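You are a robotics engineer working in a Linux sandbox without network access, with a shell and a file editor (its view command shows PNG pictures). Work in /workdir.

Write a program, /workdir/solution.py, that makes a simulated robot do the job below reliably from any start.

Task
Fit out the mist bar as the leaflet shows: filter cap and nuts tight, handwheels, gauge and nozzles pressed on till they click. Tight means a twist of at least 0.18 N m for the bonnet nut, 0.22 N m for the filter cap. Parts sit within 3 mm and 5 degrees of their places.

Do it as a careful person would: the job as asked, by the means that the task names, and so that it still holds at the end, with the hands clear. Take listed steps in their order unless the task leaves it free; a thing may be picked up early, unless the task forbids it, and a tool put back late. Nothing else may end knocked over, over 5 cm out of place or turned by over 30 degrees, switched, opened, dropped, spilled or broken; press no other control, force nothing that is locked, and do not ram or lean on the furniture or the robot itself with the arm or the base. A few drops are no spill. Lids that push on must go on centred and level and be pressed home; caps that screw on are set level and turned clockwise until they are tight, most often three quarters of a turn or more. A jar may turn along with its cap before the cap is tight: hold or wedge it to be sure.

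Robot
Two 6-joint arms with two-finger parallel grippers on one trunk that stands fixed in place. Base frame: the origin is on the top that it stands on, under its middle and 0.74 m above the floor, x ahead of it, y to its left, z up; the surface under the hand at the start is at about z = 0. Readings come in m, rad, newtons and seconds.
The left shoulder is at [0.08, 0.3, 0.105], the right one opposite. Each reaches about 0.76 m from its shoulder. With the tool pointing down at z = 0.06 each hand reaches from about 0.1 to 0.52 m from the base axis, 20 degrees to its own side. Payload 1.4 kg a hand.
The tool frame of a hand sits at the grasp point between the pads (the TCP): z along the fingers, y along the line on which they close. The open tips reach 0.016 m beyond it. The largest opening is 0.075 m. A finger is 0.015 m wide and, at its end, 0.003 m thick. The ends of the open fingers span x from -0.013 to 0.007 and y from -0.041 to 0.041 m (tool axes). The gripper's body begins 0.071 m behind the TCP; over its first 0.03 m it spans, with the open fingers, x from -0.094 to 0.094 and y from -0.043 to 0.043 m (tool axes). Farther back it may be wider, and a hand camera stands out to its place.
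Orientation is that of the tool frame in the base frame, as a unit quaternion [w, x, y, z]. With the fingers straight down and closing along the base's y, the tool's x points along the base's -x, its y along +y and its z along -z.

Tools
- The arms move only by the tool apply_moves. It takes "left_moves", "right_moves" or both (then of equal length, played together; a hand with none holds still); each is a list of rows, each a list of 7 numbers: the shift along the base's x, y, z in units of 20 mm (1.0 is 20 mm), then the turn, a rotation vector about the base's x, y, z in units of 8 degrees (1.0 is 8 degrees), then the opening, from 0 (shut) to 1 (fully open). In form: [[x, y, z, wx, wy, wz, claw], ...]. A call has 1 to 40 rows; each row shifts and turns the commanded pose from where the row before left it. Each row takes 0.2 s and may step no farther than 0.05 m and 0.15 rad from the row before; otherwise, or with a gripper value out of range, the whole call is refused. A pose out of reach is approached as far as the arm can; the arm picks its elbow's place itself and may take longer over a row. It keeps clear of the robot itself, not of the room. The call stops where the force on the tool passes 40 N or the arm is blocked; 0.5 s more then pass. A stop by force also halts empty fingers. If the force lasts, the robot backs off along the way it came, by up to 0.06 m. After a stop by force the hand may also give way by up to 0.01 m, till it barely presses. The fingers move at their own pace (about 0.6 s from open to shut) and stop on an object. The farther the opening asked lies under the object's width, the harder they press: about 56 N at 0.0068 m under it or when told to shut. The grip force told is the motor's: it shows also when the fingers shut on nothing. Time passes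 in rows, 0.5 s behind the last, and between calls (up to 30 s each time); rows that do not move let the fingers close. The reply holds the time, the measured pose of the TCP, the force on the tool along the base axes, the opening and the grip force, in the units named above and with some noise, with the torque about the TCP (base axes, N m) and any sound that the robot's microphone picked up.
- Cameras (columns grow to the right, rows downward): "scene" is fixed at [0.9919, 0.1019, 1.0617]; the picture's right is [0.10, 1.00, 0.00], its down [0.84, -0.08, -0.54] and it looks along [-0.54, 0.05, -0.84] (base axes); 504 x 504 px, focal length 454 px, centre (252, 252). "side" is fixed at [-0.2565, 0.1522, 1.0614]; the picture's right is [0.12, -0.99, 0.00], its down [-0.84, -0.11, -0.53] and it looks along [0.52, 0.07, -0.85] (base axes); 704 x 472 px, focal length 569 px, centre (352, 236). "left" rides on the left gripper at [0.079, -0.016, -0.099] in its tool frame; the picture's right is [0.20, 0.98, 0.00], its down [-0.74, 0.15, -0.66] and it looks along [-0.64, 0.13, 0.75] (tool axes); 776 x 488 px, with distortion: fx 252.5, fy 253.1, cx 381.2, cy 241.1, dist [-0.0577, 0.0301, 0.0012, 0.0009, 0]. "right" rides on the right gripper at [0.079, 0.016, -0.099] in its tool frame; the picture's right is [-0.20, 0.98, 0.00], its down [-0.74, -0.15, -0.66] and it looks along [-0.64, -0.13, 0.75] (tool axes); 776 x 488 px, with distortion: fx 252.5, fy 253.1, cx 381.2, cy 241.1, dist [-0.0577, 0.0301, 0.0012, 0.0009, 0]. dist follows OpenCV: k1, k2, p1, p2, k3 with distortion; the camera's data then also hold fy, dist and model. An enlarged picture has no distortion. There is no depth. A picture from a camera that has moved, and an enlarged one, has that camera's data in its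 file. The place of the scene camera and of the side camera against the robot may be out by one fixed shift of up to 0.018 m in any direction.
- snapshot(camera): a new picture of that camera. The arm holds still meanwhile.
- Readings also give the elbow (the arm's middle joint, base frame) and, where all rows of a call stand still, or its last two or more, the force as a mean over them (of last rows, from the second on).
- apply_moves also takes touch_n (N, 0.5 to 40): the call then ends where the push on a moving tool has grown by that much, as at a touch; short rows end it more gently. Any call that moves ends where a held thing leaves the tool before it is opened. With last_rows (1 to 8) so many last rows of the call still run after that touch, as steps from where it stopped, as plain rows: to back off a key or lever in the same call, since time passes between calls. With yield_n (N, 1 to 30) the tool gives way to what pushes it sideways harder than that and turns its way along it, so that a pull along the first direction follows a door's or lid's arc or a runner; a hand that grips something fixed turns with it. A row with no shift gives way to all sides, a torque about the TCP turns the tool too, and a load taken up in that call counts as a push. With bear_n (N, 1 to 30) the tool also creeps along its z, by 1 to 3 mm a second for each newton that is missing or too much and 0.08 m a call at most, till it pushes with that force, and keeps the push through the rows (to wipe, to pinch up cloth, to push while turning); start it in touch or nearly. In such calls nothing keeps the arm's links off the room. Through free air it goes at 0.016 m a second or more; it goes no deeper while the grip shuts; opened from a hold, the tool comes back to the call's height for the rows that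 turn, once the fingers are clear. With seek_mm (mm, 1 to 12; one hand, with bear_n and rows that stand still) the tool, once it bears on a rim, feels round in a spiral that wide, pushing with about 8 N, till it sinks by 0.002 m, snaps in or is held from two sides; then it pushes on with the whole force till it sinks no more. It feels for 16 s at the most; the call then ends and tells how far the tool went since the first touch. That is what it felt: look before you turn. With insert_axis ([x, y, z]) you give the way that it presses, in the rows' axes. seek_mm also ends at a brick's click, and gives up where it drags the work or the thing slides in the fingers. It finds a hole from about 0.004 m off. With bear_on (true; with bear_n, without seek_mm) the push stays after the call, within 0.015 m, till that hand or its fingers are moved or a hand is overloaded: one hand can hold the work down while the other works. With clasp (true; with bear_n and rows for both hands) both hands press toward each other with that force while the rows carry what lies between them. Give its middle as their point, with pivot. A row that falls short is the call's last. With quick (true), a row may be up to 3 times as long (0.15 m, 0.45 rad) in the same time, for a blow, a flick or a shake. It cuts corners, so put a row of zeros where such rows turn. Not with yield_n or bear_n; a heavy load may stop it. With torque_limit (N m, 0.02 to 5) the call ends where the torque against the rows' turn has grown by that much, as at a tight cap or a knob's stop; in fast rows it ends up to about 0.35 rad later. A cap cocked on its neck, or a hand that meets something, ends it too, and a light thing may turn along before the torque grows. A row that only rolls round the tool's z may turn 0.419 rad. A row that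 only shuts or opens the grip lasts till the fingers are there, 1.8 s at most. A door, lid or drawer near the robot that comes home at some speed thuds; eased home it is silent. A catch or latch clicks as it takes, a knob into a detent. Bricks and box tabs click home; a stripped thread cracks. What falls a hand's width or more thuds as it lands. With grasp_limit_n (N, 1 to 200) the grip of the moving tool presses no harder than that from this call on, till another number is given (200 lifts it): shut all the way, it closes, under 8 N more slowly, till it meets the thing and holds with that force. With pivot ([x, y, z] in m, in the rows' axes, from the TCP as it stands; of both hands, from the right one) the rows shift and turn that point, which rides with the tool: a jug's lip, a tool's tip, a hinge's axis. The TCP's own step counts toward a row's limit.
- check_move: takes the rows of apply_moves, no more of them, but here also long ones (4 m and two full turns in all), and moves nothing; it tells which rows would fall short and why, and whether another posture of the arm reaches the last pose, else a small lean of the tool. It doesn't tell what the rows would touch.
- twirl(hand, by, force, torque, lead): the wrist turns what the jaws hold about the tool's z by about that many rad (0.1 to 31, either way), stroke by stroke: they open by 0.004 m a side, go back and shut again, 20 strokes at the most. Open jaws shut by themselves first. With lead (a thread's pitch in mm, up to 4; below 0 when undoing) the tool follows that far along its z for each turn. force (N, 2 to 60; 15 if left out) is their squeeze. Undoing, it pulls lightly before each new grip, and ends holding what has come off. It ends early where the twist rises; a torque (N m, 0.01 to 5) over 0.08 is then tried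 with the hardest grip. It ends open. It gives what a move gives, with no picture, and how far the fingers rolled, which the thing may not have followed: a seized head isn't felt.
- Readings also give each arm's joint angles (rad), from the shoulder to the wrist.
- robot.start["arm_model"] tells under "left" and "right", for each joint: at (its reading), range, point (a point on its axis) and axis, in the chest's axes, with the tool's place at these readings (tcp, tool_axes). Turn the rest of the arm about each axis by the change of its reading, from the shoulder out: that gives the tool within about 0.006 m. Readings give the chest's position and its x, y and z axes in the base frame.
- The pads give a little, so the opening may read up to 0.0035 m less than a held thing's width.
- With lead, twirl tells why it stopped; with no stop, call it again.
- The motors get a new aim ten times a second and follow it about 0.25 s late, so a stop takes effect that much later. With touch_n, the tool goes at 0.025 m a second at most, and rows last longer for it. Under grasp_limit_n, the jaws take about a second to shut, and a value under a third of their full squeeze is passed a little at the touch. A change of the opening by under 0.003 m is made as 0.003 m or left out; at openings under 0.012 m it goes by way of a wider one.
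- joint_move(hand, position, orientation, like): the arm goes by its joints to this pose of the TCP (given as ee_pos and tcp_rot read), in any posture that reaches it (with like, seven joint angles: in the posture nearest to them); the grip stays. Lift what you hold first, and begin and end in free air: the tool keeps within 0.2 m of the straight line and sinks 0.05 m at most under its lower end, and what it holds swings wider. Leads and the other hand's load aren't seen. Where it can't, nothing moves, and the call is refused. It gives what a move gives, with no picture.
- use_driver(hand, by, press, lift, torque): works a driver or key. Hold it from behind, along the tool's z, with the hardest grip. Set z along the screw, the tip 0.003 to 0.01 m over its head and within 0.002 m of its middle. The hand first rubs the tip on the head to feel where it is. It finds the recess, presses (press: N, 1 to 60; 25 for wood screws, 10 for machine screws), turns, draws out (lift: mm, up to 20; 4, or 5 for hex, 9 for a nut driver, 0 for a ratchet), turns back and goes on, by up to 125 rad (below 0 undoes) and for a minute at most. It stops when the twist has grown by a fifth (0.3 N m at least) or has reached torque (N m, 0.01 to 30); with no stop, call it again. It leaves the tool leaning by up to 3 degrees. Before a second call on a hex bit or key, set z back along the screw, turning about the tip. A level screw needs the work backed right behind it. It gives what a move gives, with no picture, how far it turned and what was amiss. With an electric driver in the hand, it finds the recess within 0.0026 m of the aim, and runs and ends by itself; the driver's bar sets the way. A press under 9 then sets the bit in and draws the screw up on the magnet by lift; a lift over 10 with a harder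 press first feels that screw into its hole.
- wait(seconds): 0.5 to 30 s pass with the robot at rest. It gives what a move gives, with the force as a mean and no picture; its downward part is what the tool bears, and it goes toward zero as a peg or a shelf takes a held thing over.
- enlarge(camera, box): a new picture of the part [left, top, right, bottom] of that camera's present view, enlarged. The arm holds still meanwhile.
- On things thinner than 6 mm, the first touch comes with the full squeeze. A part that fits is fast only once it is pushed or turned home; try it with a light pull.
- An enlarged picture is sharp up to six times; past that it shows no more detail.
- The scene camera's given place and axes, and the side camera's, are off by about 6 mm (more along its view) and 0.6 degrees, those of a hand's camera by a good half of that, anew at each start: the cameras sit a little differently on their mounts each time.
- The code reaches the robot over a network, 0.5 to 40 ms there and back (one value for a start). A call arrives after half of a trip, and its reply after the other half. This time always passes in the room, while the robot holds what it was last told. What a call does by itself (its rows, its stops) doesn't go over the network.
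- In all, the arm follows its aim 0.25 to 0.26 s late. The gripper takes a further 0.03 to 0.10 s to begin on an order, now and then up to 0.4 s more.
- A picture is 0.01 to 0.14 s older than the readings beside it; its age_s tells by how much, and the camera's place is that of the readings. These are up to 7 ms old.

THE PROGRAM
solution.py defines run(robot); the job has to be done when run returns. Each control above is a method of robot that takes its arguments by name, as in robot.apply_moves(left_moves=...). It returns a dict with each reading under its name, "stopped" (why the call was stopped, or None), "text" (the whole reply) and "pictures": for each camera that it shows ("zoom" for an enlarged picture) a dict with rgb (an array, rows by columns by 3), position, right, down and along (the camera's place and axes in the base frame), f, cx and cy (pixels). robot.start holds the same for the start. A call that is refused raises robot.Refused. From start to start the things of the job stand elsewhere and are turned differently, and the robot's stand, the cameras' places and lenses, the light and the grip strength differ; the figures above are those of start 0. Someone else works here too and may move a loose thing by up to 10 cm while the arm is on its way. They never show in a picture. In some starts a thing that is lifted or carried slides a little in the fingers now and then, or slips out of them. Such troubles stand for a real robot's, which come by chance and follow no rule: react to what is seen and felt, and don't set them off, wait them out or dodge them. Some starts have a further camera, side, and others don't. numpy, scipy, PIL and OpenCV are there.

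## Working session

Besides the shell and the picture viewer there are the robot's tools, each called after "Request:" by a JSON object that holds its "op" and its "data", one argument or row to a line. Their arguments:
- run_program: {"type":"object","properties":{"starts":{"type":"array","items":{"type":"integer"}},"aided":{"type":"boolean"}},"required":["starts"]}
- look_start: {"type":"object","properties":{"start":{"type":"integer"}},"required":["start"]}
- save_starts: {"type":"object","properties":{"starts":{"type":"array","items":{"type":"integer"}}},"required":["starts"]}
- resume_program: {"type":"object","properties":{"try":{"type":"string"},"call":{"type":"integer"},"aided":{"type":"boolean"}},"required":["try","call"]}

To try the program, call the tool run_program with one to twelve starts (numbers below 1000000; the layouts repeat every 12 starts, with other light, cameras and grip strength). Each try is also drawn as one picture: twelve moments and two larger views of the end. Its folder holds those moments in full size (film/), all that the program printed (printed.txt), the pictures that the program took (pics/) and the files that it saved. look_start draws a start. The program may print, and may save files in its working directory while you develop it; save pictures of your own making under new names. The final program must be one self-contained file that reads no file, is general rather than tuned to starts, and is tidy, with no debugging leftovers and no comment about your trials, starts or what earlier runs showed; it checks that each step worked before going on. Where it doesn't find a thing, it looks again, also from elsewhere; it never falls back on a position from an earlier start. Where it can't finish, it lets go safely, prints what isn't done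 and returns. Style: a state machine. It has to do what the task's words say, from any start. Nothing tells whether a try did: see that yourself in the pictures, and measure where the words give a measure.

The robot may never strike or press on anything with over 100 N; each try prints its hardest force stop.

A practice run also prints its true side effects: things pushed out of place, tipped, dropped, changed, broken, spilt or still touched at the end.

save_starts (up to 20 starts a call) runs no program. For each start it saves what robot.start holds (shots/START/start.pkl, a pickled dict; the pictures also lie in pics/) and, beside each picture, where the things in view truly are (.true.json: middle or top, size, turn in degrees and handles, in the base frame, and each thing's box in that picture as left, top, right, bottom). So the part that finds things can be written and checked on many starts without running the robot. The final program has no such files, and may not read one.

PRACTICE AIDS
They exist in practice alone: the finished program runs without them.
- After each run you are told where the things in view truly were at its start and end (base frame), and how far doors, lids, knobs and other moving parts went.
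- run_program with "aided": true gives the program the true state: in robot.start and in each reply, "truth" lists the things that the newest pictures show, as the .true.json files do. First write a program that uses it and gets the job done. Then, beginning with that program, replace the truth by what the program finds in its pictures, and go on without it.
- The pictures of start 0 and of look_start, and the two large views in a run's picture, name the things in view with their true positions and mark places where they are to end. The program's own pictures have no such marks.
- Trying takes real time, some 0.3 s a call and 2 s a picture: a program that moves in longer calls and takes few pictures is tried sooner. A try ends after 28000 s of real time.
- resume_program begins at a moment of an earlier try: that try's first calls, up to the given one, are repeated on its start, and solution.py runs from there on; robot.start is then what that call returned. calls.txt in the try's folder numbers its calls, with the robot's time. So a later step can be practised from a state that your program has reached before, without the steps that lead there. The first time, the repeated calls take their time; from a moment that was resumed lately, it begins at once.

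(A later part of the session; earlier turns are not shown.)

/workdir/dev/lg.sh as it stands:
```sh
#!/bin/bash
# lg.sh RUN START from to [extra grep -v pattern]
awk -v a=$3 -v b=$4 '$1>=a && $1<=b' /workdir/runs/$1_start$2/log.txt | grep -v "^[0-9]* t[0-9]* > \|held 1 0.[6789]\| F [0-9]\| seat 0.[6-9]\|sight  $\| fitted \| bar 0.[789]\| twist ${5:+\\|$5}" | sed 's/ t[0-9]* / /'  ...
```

```bash
cd /workdir && cat src/h_find.py
```

```text
# ---------------------------------------------------------------- what is where

CELLS = np.array(list(itertools.product(np.arange(-0.6, 0.72, 0.025), np.arange(-0.37, 0.31, 0.025), [0.01])))


class Thing:
    """A loose thing, where it was last seen, and how far off that may be."""

    def __init__(self, kind, pose, sightings=0):
        self.kind, self.solids, self.pose = kind, kind.solids, pose
        self.blur, self.sightings, self.absences = 0.01, sightings, 0
        self.level = self.middle[2]

    @property
    def middle(self):
        return carry(self.pose, self.kind.middle)

    @property
    def lying(self):
        return abs(self.pose[2, 2]) < 0.7

    @property
    def askew(self):
        return angle_between(self.righted()[:3, 2], self.pose[:3, 2]) > 2.5 * DEG

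    def righted(self):
        """Its pose, tilted about its middle to the nearest of the ways in which it rests on a level top."""
        axis = self.pose[:3, 2]
        rest = min(self.kind.rests, key=lambda rest: abs(rest[2, 2] - axis[2]))
        turn = turn_onto(axis, np.r_[axis[:2] / (norm(axis[:2]) + 1e-9) * rest[0, 2], rest[2, 2]])
        return frame(turn, self.middle) @ shifted(self.pose, -self.middle)


class Scene:
    """The arms, the bar with what has been fitted to it, and the loose things."""

    def __init__(self, robot):
        self.calibration = Calibration()
        self.arms = [Arm(robot, side, self.calibration) for side in SIDES]
        self.loose, self.fitted, self.astray = [], [], set()
        self.unseen = np.ones(len(CELLS))
        self.floor = 0.1

    @property
    def bar(self):
        return self.calibration.bar()

    def all_of(self, kind):
        return [thing for thing in self.loose if thing.kind is kind]

    def other(self, arm):
        return self.arms[arm is self.arms[0]]

    def look(self, arm, points=None, margin=0.01, closest=6, slip=None):
        """A picture from a hand. `slip` is how far the arm's readings are known to be off in this posture."""
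        view = arm.look(points, margin, closest)
        view.other_joints = self.other(arm).joints
        if slip is not None:
            view.pose, view.slip = inverse(slip) @ view.pose, slip
        return view

    def robot_in(self, view):
        """The robot's own bodies as they stood when a picture was taken."""
        arm, other = view.arm, self.other(view.arm)
        tool = view.pose @ inverse(arm.camera_in_tool())
        bodies = [Body(fingers(view.gap) + PALM, tool), Body(STAND, np.eye(4))]
        for side, joints in ((arm.side, arm.true(view.reading)), (other.side, view.other_joints)):
            links = link_poses(side, joints)
            bodies += [Body(ARM_FOOT, frame(None, shoulder(side) * [1, 1, 0]))] + [Body(solids, links[i]) for i, solids in LIMBS]
        bodies.append(Body(fingers(OPEN) + PALM + WRIST, links[-1]))
        return bodies + ([Body(arm.held.solids, tool @ arm.held.in_tool)] if arm.held else [])

    def fixed(self, bar):
        return [Body(BAR + HOSE + WALL, bar)] + [Body(thing.solids, bar @ thing.pose) for thing in self.fitted]

    def see_fingers(self, view):
        """Learns the camera's mount from the fingers in a picture."""
        def seen(state):
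            return view.pose @ inverse(view.arm.camera_in_tool(state))

        def guess(pose, reach):
            line, doubt = unit(pose[:3, 3] - view.pose[:3, 3]), doubt_about(view.pose, pose, 4 * MM, 6 * MM)
            fits = [Fit(view, Body(solids, shifted(pose, line * by * reach)), palm, doubt, reach) for by in (0, -0.35, 0.35, -0.7, 0.7)]
            return max(fits, key=lambda fit: fit.match).pose

        solids, palm = fingers(view.gap), [Body(PALM, seen(None))]
        return self.calibration.learn(view, solids, seen, palm, doubt_of(0.3 * MM, 0.25 * DEG), guess, 0.56)

    def spot_bar(self, views):
        """Finds the bar by its row of coloured sockets."""
        best, found = 0.0, None
        for view in views:
            backdrop = Backdrop(view, self.robot_in(view))
            blue, orange = ([view.on_level(pixel, 0.045)[0] for pixel, _, _ in backdrop.spots(HUES.index(hue), 2.5 * MM)]
                            for hue in ("blue", "orange"))
            for a, b, end in itertools.product(blue, orange, (0, 3)):
                if abs(norm(a - b) - 0.07) < 0.018:
                    along = (b - a) * (1 if end == 0 else -1)
                    pose = frame(rot_z(math.atan2(along[1], along[0])), a * [1, 1, 0]) @ inverse(at_mm(*NOZZLES_AT[end][0]))
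                    pose = backdrop.slide(BAR_SKIN, pose, 0.015, 5 * DEG, (0.07, 0.03, 0))
                    (gain,), (agree,), (seen,) = backdrop.rate(BAR_SKIN, pose[None])
                    if agree > 0.3 and seen > 0.5 and gain * agree > best:
                        best, found = gain * agree, pose
        if found is not None:
            self.calibration.state[:3] = *found[:2, 3], math.atan2(found[1, 0], found[0, 0])
        return found is not None

    def see_bar(self, view):
        """Learns from the bar in a picture, and shifts the view so that it agrees with the bar's pose."""
        def seen(state):
            return view.pose @ inverse(view.arm.camera(view.reading, state)) @ self.calibration.bar(state)

        def guess(pose, reach):
            return pose if reach < 6 * MM else Backdrop(view, others).slide(BAR_SKIN, pose, 3 * reach, 4 * DEG, (0.05, 0.03, 0))

        view.pose = view.arm.camera(view.reading)
        others = self.robot_in(view) + self.fixed(self.bar)[1:] + [Body(HOSE, self.bar)] + self.loose
        noise = doubt_about(view.pose, self.bar, 0.5 * MM, 0.17 * DEG) + doubt_of(0.3 * MM, 0.08 * DEG)
        fit = self.calibration.learn(view, BAR, seen, others, noise, guess)
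        view.pose = view.arm.camera(view.reading) if fit is None else self.bar @ inverse(fit.pose) @ view.pose
        view.slip = view.arm.camera(view.reading) @ inverse(view.pose)
        slopes = self.calibration.slopes(seen)[3:]
        view.waver = 0.002 + (fit is None) * 0.002 + math.sqrt(np.trace(slopes @ self.calibration.doubt @ slopes.T))
        return fit

    def gap_to_props(self, kind, pose):
        """How far a part is from the bar and the other things on which it may lean."""
        props = [Body(BAR + HOSE, self.bar)] + [thing for thing in self.loose if thing.kind in FIXTURES]
        return clearance(placed(pose, part_balls(kind)), [obstacle for prop in props for obstacle in obstacles_of(prop)])

    def measure(self, view, thing, others, sag=0.0):
        """Fits a resting thing to a view: as lying level or, where it may lean on something and that fits better, as tilted.
        Unless the camera's height is in doubt by some sag, it is slid along the line of sight to what it rests on."""
        kind, sight = thing.kind, thing.middle - view.pose[:3, 3]
        down, reach = (not sag) * sight / max(-sight[2], 0.5 * norm(sight)), 2 * MM + 3 * norm(sight) / view.f
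        if kind in FIXTURES:
            doubt = doubt_of([0.01, 0.01, MM], np.array([0.3, 0.3, 6]) * DEG)
        else:
            doubt = doubt_of([5 * MM, 5 * MM, sag or MM], np.array([0.4, 0.4, 10 if thing.lying else 0.4]) * DEG)
        level = shifted(thing.righted(), (-UP if sag else down) * (thing.middle[2] - thing.level))
        fit = Fit(view, Body(thing.solids, level), others, doubt, reach, thing.righted())
        fit.pose = shifted(fit.pose, down * (carry(fit.pose, kind.middle)[2] - thing.level))
        if kind in PARTS and (thing.askew or thing.lying and self.gap_to_props(kind, thing.pose) < 3 * MM + sag):
            leaning = Fit(view, thing, others, doubt_of(np.array([5, 5, 4]) * MM, np.array([8, 8, 10]) * DEG), reach)
            if leaning.match > fit.match + 0.07:
                fit, lowest = leaning, carry(leaning.pose, kind.skin.points)[:, 2].min()
                fit.pose = shifted(fit.pose, down * lowest * (lowest < 9 * MM))
        sound = fit.match > 0.4 and fit.points > 6
        if sound:
            thing.pose, thing.blur = fit.pose, blur_at(view, thing)
        return fit.match * sound

    def find_again(self, view, thing):
        """Measures a thing from near, about where it is expected, level or else propped up, and tells whether it is there.
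        What it seems to lie too high or too low is put down to the arm, and the view is shifted by that."""
        kind, before = thing.kind, thing.pose
        others = self.robot_in(view) + self.fixed(self.bar) + self.beside(thing)
        backdrop, best, middle = Backdrop(view, others), (0.8, before, thing.blur), frame(None, thing.middle)
        turn = 6 * DEG * thing.lying

        def guesses():
            yield before, 1.45
            yield backdrop.slide(kind.skin, before, 0.012, turn, kind.middle), 1.35
            for tilt in (0.3 * DEG, 12 * DEG):
                for pose in backdrop.likely(kind.skin, before, doubt_about(middle, before, [0.01, 0.01, 0.005], [tilt, tilt, turn + tilt])):
                    yield pose, 1.25
            yield backdrop.slide(kind.skin, before, 0.035, 2 * turn, kind.middle), 0

        for thing.pose, enough in guesses():
            match = self.measure(view, thing, others, 4 * MM) and self.measure(view, thing, others, 4 * MM)
            _, (agree,), (seen,) = backdrop.rate(kind.skin, thing.pose[None])
            note('again', kind.name, enough, match, agree, (thing.pose - before)[:3, 3] * 1e3)  #D
            credible = seen > 0.3 and (match or abs(thing.middle[2] - middle[2, 3]) < MM)
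            score = (max(match, 0.15) + agree - 0.2 * thing.askew * (not thing.lying)) * bool(credible)
            best = max(best, (score, thing.pose, thing.blur), key=lambda found: found[0])
            if best[0] > enough:
                break
        found, thing.pose, thing.blur = best[0] > 0.8, *best[1:]
        lowest = carry(thing.pose, kind.skin.points)[:, 2].min()
        rise = np.clip(-lowest * (lowest < 9 * MM) if thing.askew else thing.level - thing.middle[2], -0.012, 0.012) * UP
        thing.pose, view.pose, view.slip = shifted(thing.pose, rise), shifted(view.pose, rise), view.slip @ frame(None, -rise)
        thing.sightings += found
        return found

    def miss(self, place, reach=0.13):
        """Notes that something may lie unseen near a place."""
        self.unseen[np.linalg.norm(carry(self.bar, CELLS)[:, :2] - place[:2], axis=1) < reach] = 4

    def see_seat(self, view, seat):
        """Shifts a view so that it agrees with the post of a seat and with what stands on it. Tells whether that worked."""
        def here(pose):
            return norm(pose[:2, 3] - seat.pose[:2, 3]) < 5 * MM and pose[2, 2] > 0.9

        solids = [solid for solid in BAR if isinstance(solid, Lathe) and here(solid.pose)]
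        others = [Body([solid for solid in BAR + HOSE + WALL if solid not in solids], self.bar)] + self.robot_in(view) + self.loose
        others += [Body(thing.solids, self.bar @ thing.pose) for thing in self.fitted if not here(thing.pose)]
        solids += [thing.solids[0].moved(thing.pose) for thing in self.fitted if here(thing.pose)]
        mouth = self.bar @ shifted(seat.pose, (seat.entry - seat.home) * UP)
        fit = Fit(view, Body(solids, self.bar), others, doubt_about(mouth, self.bar, 1.2 * MM, 0.3 * DEG), 4 * MM)
        note('seat', round(fit.match, 2), round(fit.points), (carry(inverse(mouth) @ fit.pose @ inverse(self.bar), mouth[:3, 3])) * 1e3)  #D
        shot(view, 'seat', [Body(solids, fit.pose)], others)  #D
        if fit.match > 0.35 and fit.points > 15:
            view.pose = self.bar @ inverse(fit.pose) @ view.pose
            view.slip = view.arm.camera(view.reading) @ inverse(view.pose)
        return fit.match > 0.35 and fit.points > 15

    def see_held(self, view, slant):
        """Fits the held part, which may be out of line with the pads by about a slant, to a view. Tells whether that worked."""
        arm, held = view.arm, view.arm.held
        tool = view.pose @ inverse(arm.camera_in_tool())
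        others = self.robot_in(view)[:-1] + self.fixed(self.bar) + self.loose
        pose, pinch = tool @ held.in_tool, tool @ frame(None, (0, 0, 0.009))
        fits = [Fit(view, Body(held.solids, pose), others, doubt_about(pinch, pose, np.array([1.5, 0.5, 1.5]) * MM, np.array([1, 4, 1]) * DEG), 3 * MM)]
        if fits[0].match < 0.6:
            doubt = doubt_about(pinch, pose, np.array([6, 0.7, 6]) * MM, [slant, 14 * DEG, slant])
            fits += [Fit(view, Body(held.solids, pose), others, doubt, 4 * MM, guess) for guess in Backdrop(view, others).likely(held.kind.skin, pose, doubt)]
        fit = max(fits, key=lambda fit: (fit.match + 0.06 * (fit is fits[0])) * fit.points ** 0.3)
        note('held', fits.index(fit) + 1, round(fit.match, 2), round(fit.points), step_between(held.in_tool, inverse(tool) @ fit.pose) * 1e3)  #D
        shot(view, 'held', [Body(held.solids, fit.pose)], others)  #D
        if fit.match > 0.45 and fit.points > 15:
            held.in_tool = inverse(tool) @ fit.pose
        return fit.match > 0.45 and fit.points > 15

    def see_fitted(self, view, thing):
        """Measures a part that has been let go on its seat. Tells whether it is there."""
        others = self.robot_in(view) + self.fixed(self.bar)
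        fits, guesses = [], [(shifted(thing.pose, higher * MM * UP), 1 + higher / 2) for higher in (0, 6, 14)]
        if thing.kind is RING:
            guesses[1:] = [(thing.pose @ frame(rot_z(spin)) @ frame(rot_x(18 * DEG), (0, -1.3 * MM, 0.011)), 6) for spin in SPINS[::3]]
        for pose, tilt in guesses:
            fits.append(Fit(view, Body(thing.solids, pose), others, doubt_of(np.array([0.8, 0.8, 4]) * MM, tilt * DEG), 4 * MM))
            note('fitted', tilt, fits[-1].match, fits[-1].points, step_between(thing.pose, fits[-1].pose) * 1e3)  #D
            if fits[-1].match > 0.7:
                break
        fit = max(fits, key=lambda fit: fit.match * fit.points ** 0.3)
        shot(view, 'fitted', [Body(thing.solids, fit.pose)], others)  #D
        if fit.match > 0.45 and fit.points > 12:
            thing.pose = fit.pose
        return thing.pose is fit.pose

    def notice(self, view, groups=(FIXTURES, PARTS), sure=None):
        """Follows up the known loose things in a picture, but for one that is sure, and looks for new ones."""
        fixed = self.robot_in(view) + self.fixed(self.bar)
        backdrop = Backdrop(view, fixed)
        for kinds in groups:
            known = [thing for thing in self.loose if thing.kind in kinds]
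            for thing in sorted(known, key=lambda thing: norm(thing.middle - view.pose[:3, 3])):
                if thing is sure or self.follow_up(backdrop, thing, fixed):
                    backdrop.add(thing, thing.kind)
                else:
                    self.loose.remove(thing)
                    self.miss(thing.middle, 0.13 * (thing.sightings > 1))
            for hue in dict.fromkeys(kind.hue for kind in kinds):
                self.discover(backdrop, [kind for kind in kinds if kind.hue == hue], fixed)
        for twins in itertools.combinations(list(self.loose), 2):
            if twins[0].kind is twins[1].kind and norm(twins[0].middle - twins[1].middle) < 8 * MM and set(twins) <= set(self.loose):
                self.loose.remove(twins[twins[1] is not sure])
        for rack, ring in itertools.product(self.all_of(SMALL_RACK), self.all_of(RING)):
            if carry(inverse(rack.pose), ring.middle)[0] < 0 and ring.pose[2, 3] > 0.9 * PEG_STEP:
                rack.pose = rack.pose @ frame(rot_z(math.pi))
        if PARTS in groups:
            self.cover(backdrop)

    def cover(self, backdrop):
        """Notes which places of the table a picture has shown."""
        view, cells = backdrop.view, carry(self.bar, CELLS)
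        sight = sight_of(view, cells, view.zoom)
        pixels = np.where(sight[:, None] > 0, view.project(cells)[0], 0).astype(int) // backdrop.GRAIN
        bare = backdrop.paint[pixels[:, 1], pixels[:, 0]] == PAINT["table"]
        near = np.linalg.norm(cells - view.pose[:3, 3], axis=1) < backdrop.far[pixels[:, 1], pixels[:, 0]] + 0.03
        self.unseen *= 1 - sight * np.where(bare, 0.9, np.where(near, 0.7, 0.15))
        view.open_cells = (sight > 0) & bare

    def beside(self, thing):
        return [other for other in self.loose if other is not thing and norm(other.middle - thing.middle) < other.kind.reach + thing.kind.reach + 0.08]

    def follow_up(self, backdrop, thing, fixed):
        """Tells whether a thing may still be where it was, and takes its pose from this picture if that is the better one."""
        view, kind = backdrop.view, thing.kind
        blur = blur_at(view, thing)
        _, (agree,), (seen,) = backdrop.rate(kind.skin, thing.pose[None])
        if seen < 0.45 or blur > 0.008:
            return True
        pose = thing.pose
        if agree < 0.8:
            pose = backdrop.slide(kind.skin, pose, 1.5 * (thing.blur + blur), 5 * DEG * (thing.lying or kind in FIXTURES), kind.middle)
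            agree = backdrop.rate(kind.skin, pose[None])[1][0]
        if agree < (0.6 if kind in FIXTURES else 0.25):
            proven = thing.sightings > 1
            return seen < 0.7 or blur > max((2.5 - proven) * thing.blur, 0.004) or proven and agree > (0.2 if kind in FIXTURES else -0.1)
        thing.sightings += 1
        if blur < 1.1 * thing.blur and seen > 0.6:
            before, thing.pose = thing.pose, pose
            if not self.measure(view, thing, fixed + self.beside(thing)):
                thing.pose = before
        return True

    def discover(self, backdrop, kinds, fixed):
        """Tries the kinds of one hue on each spot of that hue that nothing known explains."""
        view, tried = backdrop.view, []
        for _ in range(12):
            spots = [spot for spot in backdrop.spots(kinds[0].hue, 0.3 * min(kind.spot for kind in kinds))
                     if all(norm(spot[0] - pixel) > 4 for pixel in tried) and on_top(self.bar, spot[2])]
            if not spots:
                return
            pixel, size, place = max(spots, key=lambda spot: spot[1])
            tried.append(pixel)
            guesses = [self.guess(backdrop, kind, rest, level, pixel) for kind in kinds if 0.3 < size / kind.spot < 7
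                       for rest, level in self.ways_to_rest(kind, place)]
            for _, thing in sorted(filter(None, guesses), key=lambda guess: -guess[0])[:2]:
                if self.measure(view, thing, fixed + self.beside(thing)) and self.admit(thing):
                    backdrop.add(thing, thing.kind)
                    break

    def level_at(self, place):
        """The height of the table, the plate or the rack under a place."""
        tops = obstacles_of(Body(BAR[:1], self.bar)) + [obstacles_of(rack)[0] for rack in self.loose if rack.kind in RACKS]
        return max([2 * top.half[2] for top in tops if top.distance(np.array([[*place[:2], top.pose[2, 3]]]))[0] < 0], default=0.0)

    def ways_to_rest(self, kind, place):
        """The rests and levels in which a kind is looked for near a place: the unusual ones only if one has gone astray."""
        ways = [(kind.rests[0], PEG_STEP * (kind is RING))]
        if kind in self.astray or kind in (BLUE, ORANGE):
            ways += [(rest, level) for rest in kind.rests for level in {0.0, self.level_at(place)}][kind is not RING:]
        return ways

    def admit(self, thing):
        """Takes in a new thing unless it would be inside another; of two that clash, the one seen better stays."""
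        def depth_in(body):
            points = carry(thing.pose, thing.kind.skin.points[::3])
            return -min(obstacle.distance(points).min() for obstacle in obstacles_of(body))

        if max(map(depth_in, self.fixed(self.bar))) > 4 * MM + thing.blur:
            return False
        leaflets = [Body(EASEL, leaflet.pose) for leaflet in self.all_of(LEAFLET)]
        if thing.kind in PARTS and any(under(easel, thing.middle) for easel in leaflets):
            return False
        clashes = [other for other in self.beside(thing) if (other.kind in PARTS) == (thing.kind in PARTS) and (
            depth_in(other) > 3 * MM or norm(other.middle - thing.middle) < 0.7 * min(other.kind.reach, thing.kind.reach))]
        if any(other.blur * (1.2 if other.kind is thing.kind else 0.6) < thing.blur for other in clashes):
            return any(other.kind is thing.kind for other in clashes)
        self.loose = [other for other in self.loose if other not in clashes] + [thing]
        if thing.kind is LEAFLET:
            self.loose = [other for other in self.loose if other is thing or not under(Body(EASEL, thing.pose), other.middle)]
        return True

    def guess(self, backdrop, kind, rest, level, pixel):
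        """The pose in which a kind, resting in one way, best explains a spot, if that is a likely one."""
        view, skin = backdrop.view, kind.skin
        round_ = isinstance(kind, PartKind) and abs(rest[2, 2]) > 0.7
        poses = frames(turns(2, np.arange(0, 360, 360 if round_ else 15) * DEG), [0, 0, level]) @ rest
        keys = np.flatnonzero(LIKENESS[skin.paint, kind.hue] > 0)
        keys = keys[np.linspace(0, len(keys) - 1, 60 if round_ else 16).astype(int)]
        points = skin.points[keys] @ np.swapaxes(poses[:, :3, :3], 1, 2) + poses[:, None, :3, 3]
        shifts = view.on_level(np.tile(pixel, (points[..., 0].size, 1)), points[..., 2].ravel()) - points.reshape(-1, 3)
        poses = frames(np.eye(3), shifts) @ poses.repeat(len(keys), 0)
        pose = poses[np.argmax(backdrop.rate(skin, poses)[0])]
        pose = backdrop.slide(skin, pose, 0.3 * kind.reach, 0 if round_ else 8 * DEG, kind.middle)
        (gain,), (agree,), (seen,) = backdrop.rate(skin, pose[None])
        thing = Thing(kind, pose)
        if agree < 0.5 or seen < 0.55 or gain < 0.25 * backdrop.area(skin, pose) or blur_at(view, thing) > 0.008:
            return None
        if level not in (0, PEG_STEP) and abs(level - self.level_at(thing.middle)) > 2 * MM:
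            return None
        return gain * agree * (1 if rest is kind.rests[0] else 0.85), thing


def on_top(bar, place):
    x, y, _ = carry(inverse(bar), place)
    return -0.7 < x < 0.8 and -0.42 < y < 0.33 and place[2] < 0.03


def under(body, place):
    return obstacles_of(body)[0].distance(place[None])[0] < 0


def blur_at(view, thing):
    """How far off a thing's place may be when it is taken from this view."""
    toward = view.pose[:3, 3] - thing.middle
    return 0.4 * MM + norm(toward) * (0.5 * view.waver + 0.001 + 0.7 / view.f) / max(unit(toward)[2], 0.2) ** 0.7


def sight_of(view, cells, zoom=1.0):
    """How well (0 to 1) a view shows each of some places on the table."""
    pixels, depth = view.project(cells)
    toward = view.pose[:3, 3] - cells
    return (view.shows(pixels, 20) & (depth > 0.03)) * np.clip(toward[:, 2] / (toward ** 2).sum(1) * zoom ** 0.7 / 2.2, 0, 1) ** 2


def past_fingers(view, points):
    """Which points a whole picture from the hand shows above or beside the fingers."""
    pixels, depth = view.project(points)
    across, down = np.abs(pixels[:, 0] / view.width - 0.5), pixels[:, 1] / view.height
    return view.shows(pixels, 20) & (depth > 0.03) & ((down < 0.4) | (across > 0.3))
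```

```bash
cd /workdir && dev/lg.sh 041 24 159 182 | cut -c1-260
```

```text
160 gap 4.4 width 4.6 force 22.4 [0.2 -0. 0.2 0. -1.4 -0.1]
162 held 3 0.91 18 [4.8 -0.1 4.6 -18.5 14.4 -30.2]
162 rethink: cost 3.88 12.8
165 sight [0.1 0.3 45.3 1.5 -0.9] TRUE [ 1. -3.] z[116. 123.] yaw -149.0 tilt 0
167 held 4 0.58 30 [3. -0.1 -11.8 210.3 14.5 136.2]
167 sight [6.8 -10.9 28.1 -4.9 22.4] TRUE [ 2. -4.] z[ 95. 102.] yaw -149.0 tilt 1
168 rethink: cost inf 11.9
168 SET ASIDE
168 LEAVE
172 LOOSEN
173 again sealing ring 1.45 0 -0.71 [0. 0. 0.]
173 again sealing ring 1.35 0 -0.435 [19.6 -9.7 0. ]
173 again sealing ring 1.25 0 0.234 [1.2 14.3 -11.2]
173 again sealing ring 1.25 0 0.172 [-3. 12.1 -10.3]
173 again sealing ring 1.25 0 0.228 [-2. 1.7 -10.8]
173 again sealing ring 1.25 0 0.33 [-15.5 11.9 -10.6]
173 again sealing ring 1.25 0.41 -0.476 [-2.6 12.7 3.9]
173 again sealing ring 1.25 0 0.392 [-12.6 -2.3 -11.5]
173 again sealing ring 0 0 -0.0967 [48.1 39.4 0. ]
173 NOT THERE
177 no move for sealing ring []
179 no move for sealing ring []
181 no move for sealing ring []
```

```bash
cd /workdir && cat src/i_plan.py src/j_grasp.py
```

```text
# ---------------------------------------------------------------- routes

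PARKED = np.array([0, -0.72, 1.85, 1.44, 0, 0])
STAND_GUARD = obstacles_of(Body(STAND[:2], np.eye(4)), 3 * MM) + obstacles_of(Body(STAND[2:], np.eye(4)), 0.014)


def foot_guard(side):
    """The room round an arm's foot that the robot keeps its hands out of."""
    foot = frame(None, shoulder(side) * [1, 1, 0])
    return [Obstacle(foot, (0.031, 0.108, 0.053)), Obstacle(foot, (0.037, 0.101, 0.02), 3 * MM), Obstacle(foot, (0, 0.093), 0.058)]


class Room:
    """What one arm has to keep clear of, and by what share it may cut into the usual margins."""

    def __init__(self, scene, arm, leave_out=(), slack=0.0):
        self.scene, self.arm, self.side, self.slack = scene, arm, arm.side, slack
        other = scene.other(arm)
        links = link_poses(other.side, other.joints)
        bodies = [Body(PALM + WRIST + fingers(OPEN), links[-1])] + [Body(solids, links[i]) for i, solids in LIMBS]
        self.robot = [obstacle for body in bodies for obstacle in obstacles_of(body, 0.03)] + STAND_GUARD + foot_guard(other.side)
        self.foot = foot_guard(arm.side)
        bar = scene.bar
        self.things = obstacles_of(Body(BAR, bar)) + obstacles_of(Body(HOSE + WALL, bar), 3 * MM)
        for thing in scene.fitted:
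            self.things += [] if thing in leave_out else obstacles_of(Body(thing.solids, bar @ thing.pose))
        for thing in scene.loose:
            self.things += [] if thing in leave_out else obstacles_of(thing, 0.6 * thing.blur + 2 * MM * (thing.kind is LEAFLET))
        if not scene.all_of(LEAFLET):
            self.things += obstacles_of(Body(LEAFLET.solids, bar @ at_mm(40, 150)), 0.04) + obstacles_of(Body(LEAFLET.solids, bar @ at_mm(40, 220)), 0.06)

    def from_robot(self, joints, tool_balls):
        """The clearance between the hand and the rest of the robot, which goes by its readings."""
        joints = joints - self.arm.bias(0)
        links = link_poses(self.side, joints)
        hand = placed(links[-1], tool_balls)
        local = (hand[..., :3] - links[1][..., None, :3, 3]) @ links[1][..., :3, :3]
        local[..., 2] -= np.clip(local[..., 2], 0, 0.26)
        own = (np.linalg.norm(local + [7 * MM, 0, 0], axis=-1) - hand[..., 3] - 0.047).min(-1)
        return np.minimum(own, np.minimum(clearance(hand, self.foot, 0.05), clearance(arm_balls(self.side, joints, tool_balls), self.robot, 0.05)))

    def clear(self, joints, tool_balls):
        """The clearance of each set of joint angles from things, and its height over the table."""
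        balls = arm_balls(self.side, joints, tool_balls)
        return (np.minimum(clearance(balls, self.things), self.from_robot(joints, tool_balls) + 8 * MM),
                height_over_table(balls[..., :len(tool_balls), :]) - self.scene.floor)

    def tool_balls(self):
        arm = self.arm
        balls = hand_balls(self.side, max(arm.gap, arm.opening))
        return np.r_[balls, placed(arm.held.in_tool, part_balls(arm.held.kind))] if arm.held else balls

    def route(self, start, goal):
        """Joint angles to pass on a free way between two sets of them, or None."""
        balls, chance = self.tool_balls(), np.random.default_rng(0)
        ends = np.array([start, goal])
        spare, places = np.minimum(*self.clear(ends, balls)), tool_pose(self.side, ends)[:, :3, 3]

        def free(a, b, widening):
            joints = np.linspace(a, b, 2 + int(np.abs(b - a) @ [40, 40, 35, 20, 15, 10]))
            away = np.linalg.norm(tool_pose(self.side, joints)[:, None, :3, 3] - places, axis=-1)
            needed = np.minimum((spare - 1.5 * MM + widening * np.maximum(away - 0.01, 0)).min(1), 0.022)
            return (np.minimum(*self.clear(joints, balls)) > needed).all()

        def way_out(end, attempt):
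            if attempt == 0:
                return self.arm.solve(self.arm.raised(tool_pose(self.side, end), 0.06))[0]
            if attempt < 5:
                return end - [0, 0.12 * attempt, 0, 0, 0, 0]
            return (end + (PARKED - end) * [0, 1, 1, 1, 1, 1] * chance.uniform(0, 0.9)
                    + chance.normal([0, -0.1, -0.15, 0, 0, 0], [0.2, 0.15, 0.3, 0.2, 0.2, 0.3]))

        if free(start, goal, 0.17):
            return [goal]
        exits = [[[start]], [[goal]]]
        for widening, attempt in itertools.product((0.17, 0.08, 0.02), range(40)):
            for found, others in zip(exits, exits[::-1]):
                stem = found[min(attempt % 2, len(found) - 1)]
                way = stem + [np.clip(way_out(stem[-1], attempt), LOWEST + 0.08, HIGHEST - 0.08)]
                if free(*way[-2:], widening):
                    found.append(way)
                    for other in others[:1] + others[1:][-3:]:
                        if free(way[-1], other[-1], widening):
                            return (way + other[::-1] if found is exits[0] else other + way[::-1])[1:]
        return None

    def permits(self, *legs):
        """Tells whether the arm may follow some legs. Near its own body the robot is asked."""
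        return self.from_robot(self.arm.rows_of(legs), self.tool_balls()).min() > 0.03 or self.arm.reaches(*legs)

    def travel(self, goal, onward=(), **options):
        """Takes the arm to joint angles by a free way, if it may go on from there along some legs. Tells whether it got there."""
        legs = [(via, FAST) for via in self.route(self.arm.joints, goal) or ()]
        return bool(legs) and self.permits(*legs, *onward) and self.arm.follow(*legs, **options)

    def outlooks(self, chance, count=400):
        """Postures, high and clear of everything, from which the hand may look at the table."""
        joints = chance.uniform([-1.7, -0.6, 0.6, 0.6, -0.7, -1.9], [1.7, 1.0, 2.3, 1.45, 0.7, 1.9], (count, 6))
        joints = joints[tool_pose(self.side, joints)[:, 2, 2] < -0.45]
        beside, height = self.clear(joints, self.tool_balls())
        return joints[(beside > 0.028) & (height > 0.025) & (height + self.scene.floor > 0.1)]

    def camera_view(self, joints):
        return View(self.arm.lens, tool_pose(self.side, joints) @ self.arm.camera_in_tool())


# ---------------------------------------------------------------- grasps

PAD = np.array([(6.5, 15.5), (-6.5, 15.5), (-29.6, -12.6), (6.5, -12.6)]) * MM
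CORNER, TIP = np.array([6.5, 0, 15.5]) * MM, np.array([0, 0, 15.5]) * MM
SPINS = np.arange(36) * 10 * DEG
RISE, DEEPEST = 0.035, 0.0125
RING_WALL, RING_MIDDLE, RING_OPENING = 4.6 * MM, 25.4 * MM, 8 * MM


class Grasps:
    """Ways to hold a kind: its pose in the tool, the width and the point at which it is pinched, the tool's tilt against
    its axis, and a cost. Each is made from a tilt, a height on the part, a depth in the fingers and a spin."""

    def __init__(self, kind, ways=None):
        found = self.by_wall() if kind is RING else self.by_side(kind, self.usual(kind) if ways is None else ways)
        self.in_tool, self.width, self.pinch, self.ways, self.cost = map(np.array, zip(*found))
        self.tilt = self.ways[:, 0]

    @staticmethod
    def by_wall():
        """The ring keeps round when its wall is pinched between the corners of the pads."""
        for tilt, side in itertools.product(np.r_[0:30:10, 30:76:3] * DEG, (1, -1)):
            rot = rot_y(math.pi + tilt)
            centre = CORNER + [0, side * RING_MIDDLE, 0] - rot @ [max(0.012 * (tilt - 45 * DEG), -6.5 * MM), 0, 0.5 * MM]
            yield frame(rot, centre), RING_WALL, (0, -side * RING_MIDDLE, 3 * MM), (tilt, 0, 0, 0), min((tilt / DEG - 45) ** 2 / 100, 6)

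    @staticmethod
    def usual(kind):
        heights = np.concatenate([np.linspace(low + 2 * MM, high, 3 + int((high - low) / 0.012)) for _, low, high in kind.holds])
        return np.array(list(itertools.product(np.arange(-180, 180, 7.5) * DEG, heights, (0.008, 0.011, DEEPEST), [0])))

    @staticmethod
    def by_side(kind, ways):
        """Grasps across a round stretch; they cost more as the touch gets shorter and nearer to the fingertips."""
        own, edges = obstacles_of(Body(kind.solids, np.eye(4))), np.roll(PAD, -1, 0) - PAD
        for radius, low, high in kind.holds:
            wider = [drum for drum in own if drum.half[0] > radius + 1.5 * MM]
            lines = np.array([[(x, 0, z) for z in np.arange(low + 0.25 * MM, high, 0.5 * MM)] for x in (-2 * MM, 0, 2 * MM)])
            hand = hand_balls("left", 2 * radius)
            for way in ways[(ways[:, 1] > low) & (ways[:, 1] <= high) & (ways[:, 2] <= DEEPEST)]:
                tilt, height, depth, _ = way
                in_tool = frame(rot_y(math.pi + tilt), (0, 0, depth)) @ frame(None, (0, 0, -height))
                x, _, z = carry(in_tool, lines).T[..., None]
                touch = ((z - PAD[:, 1]) * edges[:, 0] > (x - PAD[:, 0]) * edges[:, 1]).all(-1).sum(0).min() * 0.5 * MM
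                balls = placed(inverse(in_tool), hand)
                if touch >= min(7 * MM, 0.7 * (high - low)) and clearance(balls, wider) > 2 * MM < clearance(balls[2 * len(FINGER_BALLS):], own):
                    cost = 3 * (1 - min(touch / min(0.018, high - low), 1)) + np.interp(depth, (0.008, 0.011, DEEPEST), (0, 0.4, 1.9))
                    yield in_tool, 2 * radius, height * UP, way, cost

    def only(self, in_tool):
        """The one grasp that the hand has on a part."""
        twin = copy.copy(self)
        twin.in_tool, twin.pinch, twin.ways = in_tool[None], np.zeros((1, 3)), np.zeros((1, 4))
        twin.tilt = np.arccos(-in_tool[2:3, 2].clip(-1, 1))
        return twin

    def tools(self, skew):
        """The tool's pose against the part for each grasp and spin. With a skew the fingers come at a slant, and
        turn the part into line as they close."""
        pinch = frames(np.eye(3), self.pinch)
        slants = frames(turns(0, np.where(self.pinch[:, 1] > 0, -skew, skew)), np.zeros(3))
        return frames(turns(2, SPINS + self.ways[:, 3:]), np.zeros(3)) @ (pinch @ slants @ np.linalg.inv(self.in_tool @ pinch))[:, None]


grasps_of = functools.cache(Grasps)


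def shortfall(value, least, enough, slack=0.0):
    """A cost of 0 for a value that is enough, rising to 1 at the least, and endless more than some slack beyond that."""
    share = np.maximum(enough - value, 0) / (enough - least)
    return np.where(share > 1 + slack, np.inf, share ** 2)


def levelled(pose):
    """The same pose of a turned part, spun so that its y is level."""
    across = np.cross(UP, pose[:3, 2]) if abs(pose[2, 2]) < 0.95 else np.cross(pose[:3, 2], [1, 0, 0])
    return frame(np.c_[np.cross(unit(across), pose[:3, 2]), unit(across), pose[:3, 2]], pose[:3, 3])


def tool_costs(room, tools, opening, rise, wanted=True, touching=False, closing=0.0, taking=False):
    """What it costs to bring the hand straight down to each of some poses: endless where it can't be done.
    Where the fingertips are meant to touch, only the rest of the hand has to be clear. A fingertip may stand
    on the table if it lifts off as the fingers close by so much. To take a part, the hand may lean on its way."""
    costs, hand = np.full(tools.shape[:-2], np.inf), hand_balls(room.side, opening)
    short = functools.partial(shortfall, slack=room.slack)
    index = np.nonzero((tools[..., 2, 2] < -0.1) & wanted)
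    low, inside = room.arm.solve(tools[index])
    high, above = room.arm.solve(room.arm.raised(tools[index], rise) if taking else frame(None, rise * UP) @ tools[index])
    cost = 3 * short(np.minimum(inside, above + 0.01), 0.03, 0.15)
    for tool, weight in room.arm.failures:
        cost += weight * np.exp(-np.linalg.norm((tools[index] - tool)[:, :3] * [1, 1, 1, 15], axis=(1, 2)) ** 2 / 0.3)
    live = np.flatnonzero(np.isfinite(cost))
    tips = hand[:, 2] > -0.008
    heights = tools[index][live, 2, :3] @ hand[:, :3].T + tools[index][live, 2, 3:] - hand[:, 3]
    lowest = heights[:, tips].min(1) + touching
    cost[live] += 3 * (lowest < 0) + 1.5 * short(lowest + np.abs(tools[index][live, 2, 1]) * np.broadcast_to(closing, costs.shape)[index][live] / 2, 0, 3 * MM)
    cost[live] += 2 * short(heights[:, ~tips].min(1), 2.5 * MM, 8 * MM)
    for joints in (low, high):
        live = np.flatnonzero(np.isfinite(cost))
        if len(live) and not touching:
            cost[live] += 4 * short(clearance(placed(tool_pose(room.side, joints[live]), hand[tips]), room.things, 6 * MM), 0.5 * MM, 6 * MM)
        live = np.flatnonzero(np.isfinite(cost))
        if len(live):
            cost[live] += 4 * short(clearance(arm_balls(room.side, joints[live], hand[~tips]), room.things, 0.012), 2.5 * MM, 0.012)
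    live = np.flatnonzero(np.isfinite(cost))
    if len(live):
        cost[live] += 4 * short(room.from_robot(low[live], hand), -3 * MM, 0.015)
    costs[index] = cost
    return costs


class Station:
    """A pose of a part at which an arm takes it or lets it go, and the cost of each grasp and spin there."""

    def __init__(self, room, kind, pose, spare, rise=RISE, wanted=None, skew=0.0, grasps=None, taking=False):
        self.arm, self.grasps, self.pose, self.skew = room.arm, grasps or grasps_of(kind), levelled(pose), skew
        if room.arm.held:
            self.grasps = self.grasps.only(room.arm.held.in_tool)
        self.opening, self.rise = ring_opening(skew) if kind is RING else min(2 * kind.radius + spare, OPEN), rise
        self.tools, self.taking = self.pose @ self.grasps.tools(skew), taking
        self.closing = (self.opening - self.grasps.width[:len(self.tools), None]) * (abs(pose[2, 2]) < 0.7 and not room.arm.held)
        self.costs = self.costs_at(room, kind, self.pose, self.tools, self.closing, True if wanted is None else wanted[:, None])
        self.costs += 6 * self.tools[..., 2, 1] ** 2

    def costs_at(self, room, kind, pose, tools, closing, wanted=True):
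        if self.skew and kind is not RING:
            room = copy.copy(room)
            room.things = room.things + obstacles_of(Body(kind.solids, pose))
        return tool_costs(room, tools, self.opening, self.rise, wanted, kind is RING, closing, self.taking)

    @property
    def best(self):
        return self.costs.min(1)

    @property
    def least(self):
        return (self.best + self.grasps.cost).min()

    def tool(self, grasp):
        return self.tools[grasp, np.argmin(self.costs[grasp])]

    def allows(self, scene, thing, tool, grasp):
        """Tells whether the hand still has room, or nearly, to come down to a pose by a thing."""
        tools = frames(np.eye(3), np.outer([0, 1, 2], MM * UP)) @ tool
        return np.isfinite(self.costs_at(Room(scene, self.arm, [thing], 0.55), thing.kind, thing.pose, tools, self.closing[grasp, 0])).any()


def ring_opening(skew):
    """The opening round the ring's wall. At a slant it is such that the lower finger stands on the rack."""
    return 2 * (0.011 - 2.5 * MM * math.cos(skew)) / math.sin(skew) - 6 * MM if skew else RING_OPENING


def hidden(room, tools, point, radius):
    """How much (0 to 1) other things hide a point from the hand's camera; those within a radius of it don't count."""
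    way = (tools @ room.arm.camera_in_tool())[..., :3, 3] - point
    shares = np.minimum(np.arange(radius, 0.14, 0.008) / np.linalg.norm(way[..., :2], axis=-1)[..., None], 1)
    points = point + way[..., None, :] * shares[..., None]
    return np.clip(0.5 - clearance(np.concatenate([points, np.zeros(points.shape[:-1] + (1,))], -1), room.things, 6 * MM) / 0.012, 0, 1)


def sight_costs(room, tools, seat):
    """What it costs that the hand's camera sees the post of a seat from low down, past the held part or past other things."""
    post = carry(room.scene.bar @ seat.pose, (min(seat.entry, 0.06) - 5 * MM - seat.home) * UP)
    way = (tools @ room.arm.camera_in_tool())[..., :3, 3] - post
    slope = np.interp(np.arctan2(way[..., 2], np.linalg.norm(way[..., :2], axis=-1)) / DEG, (20, 45, 66, 78), (4, 0, 0, 8))
    return 4 * hidden(room, tools, post, 0.036) + slope * (seat.kind is not RING)


def seat_station(room, seat, wanted=None):
    """The station at a seat. There the tool should stand steeply, see well, and for a thread have room to turn clockwise."""
    lowest = seat.entry + 2 * MM if seat.kind is RING else seat.home
    pose = shifted(room.scene.bar @ seat.pose, (lowest - seat.home) * UP)
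    station = Station(room, seat.kind, pose, 0.012 if seat.fixing == "screw" else 0.008, seat.over - lowest + 0.012, wanted)
    station.costs += 2.5 * station.grasps.tilt[:, None] ** 2
    if seat.fixing == "screw":
        ahead = np.cumprod([np.roll(station.costs < 9, step, 1) for step in range(13)], 0)
        station.costs = station.costs + 5 * shortfall((ahead.sum(0) - 1) * SPINS[1], 25 * DEG, 120 * DEG)
    live = np.isfinite(station.costs)
    if live.any() and seat.fixing == "press":
        joints = room.arm.solve(station.tools[live])[0]
        strained = joints + torques_for(room.side, joints, pushing(pose[:3, 3], 24)) / STIFFNESS
        station.costs[live] += 30 * np.maximum(0.03 - room.arm.inside(strained), 0)
        station.costs += 24 * np.maximum(np.abs(station.grasps.tilt[:, None]) - 45 * DEG, 0)
    if live.any():
        station.costs[live] += sight_costs(room, frame(None, (seat.entry + 5 * MM - lowest) * UP) @ station.tools[live], seat)
    return station


class Move:
    """A part, and the grasp with which one arm takes it from one station to another (a seat, or a place on the table)."""

    def __init__(self, thing, pick, put, seat=None):
        self.thing, self.arm, self.pick, self.put, self.seat = thing, pick.arm, pick, put, seat
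        costs = pick.best + put.best + pick.grasps.cost
        self.grasp, self.parallax = np.argmin(costs), np.zeros(3)
        self.cost = costs[self.grasp] + 3 * (thing.sightings == 0)


def pick_option(room, thing, slant=None, grasps=None):
    """A station at which a part lies: the usual one, or one where the fingers open less widely or come at a slant."""
    kind, skew = thing.kind, slant or 0.0
    spare = 0.013 if slant is None else 0.01 + 0.04 * abs(skew) if skew else 0.006
    station = Station(room, kind, thing.pose, spare, skew=skew, grasps=grasps, taking=True)
    station.costs += 0 if slant is None else 3 + abs(skew) / ((24 if thing.lying else 12) * DEG) if skew else 2
    live = np.isfinite(station.costs)
    if live.any():
        station.costs[live] += 5 * hidden(room, room.arm.raised(station.tools[live], RISE), thing.middle, 0.02)
    return station


def refined(room, thing, station):
    """A station that is bred from another, which may be short of room, by varying its best grasp ever more finely."""
    chance, loose = np.random.default_rng(0), Room(room.scene, room.arm, [thing], 2.0)
    for spread in np.geomspace(1.5, 0.2, 16):
        way = station.grasps.ways[np.argmin(station.best + station.grasps.cost)]
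        ways = np.r_[[way], way + spread * chance.normal(0, [5 * DEG, 3 * MM, 1.5 * MM, 4 * DEG], (50, 4))]
        slant = np.clip(station.skew + spread * chance.normal(0, 5 * DEG), -60 * DEG, 60 * DEG) if station.skew else 0.0
        station = min(station, pick_option(loose, thing, slant, Grasps(thing.kind, ways)), key=lambda option: option.least)
    return pick_option(Room(room.scene, room.arm, [thing], 0.4), thing, station.skew, station.grasps)


def pick_station(scene, arm, thing):
    """The station at which a part is taken best. The harder it is to get at, the more ways are tried."""
    room, kind = Room(scene, arm, [thing]), thing.kind
    options = [pick_option(room, thing)]
    if (options[0].best < 1).mean() < 0.2 and kind is not RING:
        options.append(pick_option(room, thing, 0.0))
    best = min(options, key=lambda station: -np.exp(-station.best / 2).sum())
    if best.least < 7 or norm(thing.middle - shoulder(arm.side)) > 0.82:
        return best
    if kind is RING:
        return min(best, pick_option(room, thing, 45 * DEG), key=lambda station: station.least)
    loose, slants = Room(scene, arm, [thing], 2.0), np.arange(12, 61 if kind.height > 3 * kind.radius else 25, 12) * DEG
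    for group in ([0.0], slants, -slants):
        start = min((pick_option(loose, thing, slant) for slant in group), key=lambda station: station.least)
        if start.least < 2 * best.least:
            best = min(best, refined(room, thing, start), key=lambda station: station.least)
    return best


def free_places(scene, thing, rests, chance, count):
    """Poses in which a part could be laid on a clear, well seen bit of the table, the handiest first."""
    cells = carry(scene.bar, CELLS[scene.unseen < 0.3]) * [1, 1, 0]
    room = Room(scene, scene.arms[0], [thing])
    space = clearance(np.c_[cells + [0, 0, 0.015], np.zeros(len(cells))][:, None], room.things + room.robot + room.foot, 0.1) - thing.kind.reach
    out = np.array([np.linalg.norm(cells[:, :2] - shoulder(side)[:2], axis=1) for side in SIDES])
    handy = (space > 0.02) & (np.abs(out - 0.39).min(0) < 0.13) & (out.min(0) > 0.2) & (cells[:, 0] > 0.12)
    costs = 3 * shortfall(space, 0, 0.06) + 3 * np.linalg.norm(cells - thing.middle, axis=1) + chance.uniform(0, 1.5, len(cells))
    for index in itertools.islice(itertools.cycle(np.flatnonzero(handy)[np.argsort(costs[handy])][:count]), count):
        rest = rests[chance.integers(len(rests))]
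        yield frame(rot_z(chance.uniform(-math.pi, math.pi)), cells[index]) @ frame(None, -carry(rest, thing.kind.middle) * [1, 1, 0]) @ rest, costs[index] / 2


def handy_rests(thing):
    """The ways in which a part is laid down on its way: upright, or on its side if it is long or has to be turned over."""
    kind = thing.kind
    return [rest for rest in kind.rests if rest[2, 2] > 0.9 or rest[2, 2] > -0.5 and (thing.pose[2, 2] < -0.5 or kind.height > 5 * kind.radius)]


def picks_of(scene, things):
    """The things and the stations at which they can be taken, the easiest first."""
    picks = [(thing, pick_station(scene, arm, thing)) for thing in things for arm in scene.arms]
    return sorted(((thing, pick) for thing, pick in picks if np.isfinite(pick.best).any()), key=lambda pair: pair[1].least)


def relays(scene, thing, pick, puts, chance, later):
    """Moves to places on the table, each with the cost of going on from there, in a later scene, to one of some stations."""
    for pose, cost in free_places(scene, thing, handy_rests(thing), chance, 48):
        move = Move(thing, pick, Station(Room(scene, pick.arm, [thing]), thing.kind, pose, 0.012, wanted=np.isfinite(pick.best), grasps=pick.grasps))
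        if np.isfinite(move.cost):
            laid = Thing(thing.kind, pose, 1)
            onward = [Move(laid, Station(Room(later, put.arm, [thing]), thing.kind, pose, 0.013, wanted=np.isfinite(put.best)), put) for put in puts]
            move.cost += cost + 3 + min([next_move.cost for next_move in onward] + [30])
            yield move


def cheapest(moves, enough=11):
    """The first of some moves that is cheap enough, or else the cheapest that can be made."""
    best = None
    for move in moves:
        best = move if move.cost < (best.cost if best else np.inf) else best
        if move.cost < enough:
            break
    return best


def plan_move(scene, seat, chance):
    """The best move that brings a part to a seat, or to a place from which that can be done."""
    on_it = [thing for thing in scene.all_of(seat.kind) if norm((thing.middle - (scene.bar @ seat.pose)[:3, 3])[:2]) < 0.03]
    puts = [seat_station(Room(scene, arm, on_it), seat) for arm in scene.arms]
    puts = [put for put in puts if np.isfinite(put.best).any()]
    picks = picks_of(scene, on_it or scene.all_of(seat.kind)) if puts else []
    direct = [Move(thing, pick, put, seat) for thing, pick in picks for put in puts if put.arm is pick.arm and put.grasps is pick.grasps]
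    return cheapest(itertools.chain(sorted(direct, key=lambda move: move.cost),
                                    *(relays(scene, thing, pick, puts, chance, scene) for thing, pick in picks[:2])))


def effort(scene, thing):
    """What the easiest grasp on a thing costs."""
    return min((pick.least for _, pick in picks_of(scene, [thing])), default=np.inf)


def plan_rescue(scene, thing, chance):
    """A move that takes a part out from where the parts on the bar would later hem it in, or None if there is no need."""
    step = next(index for index, seats in enumerate(STEPS) if any(seat.kind is thing.kind for seat in seats))
    later, own = copy.copy(scene), [seat for seat in STEPS[step] if seat.kind is thing.kind]
    later.fitted = [Thing(seat.kind, seat.pose) for seats in STEPS[:step + 1] for seat in seats if seat is not own[0]]
    later.loose = [other for other in scene.loose if other.kind in FIXTURES]
    then = effort(later, thing)
    if then < 6 or then <= effort(scene, thing) + 1.2:
        return None
    puts = [seat_station(Room(later, arm), own[0]) for arm in scene.arms]
    return cheapest(move for _, pick in picks_of(scene, [thing]) for move in relays(scene, thing, pick, puts, chance, later))
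```

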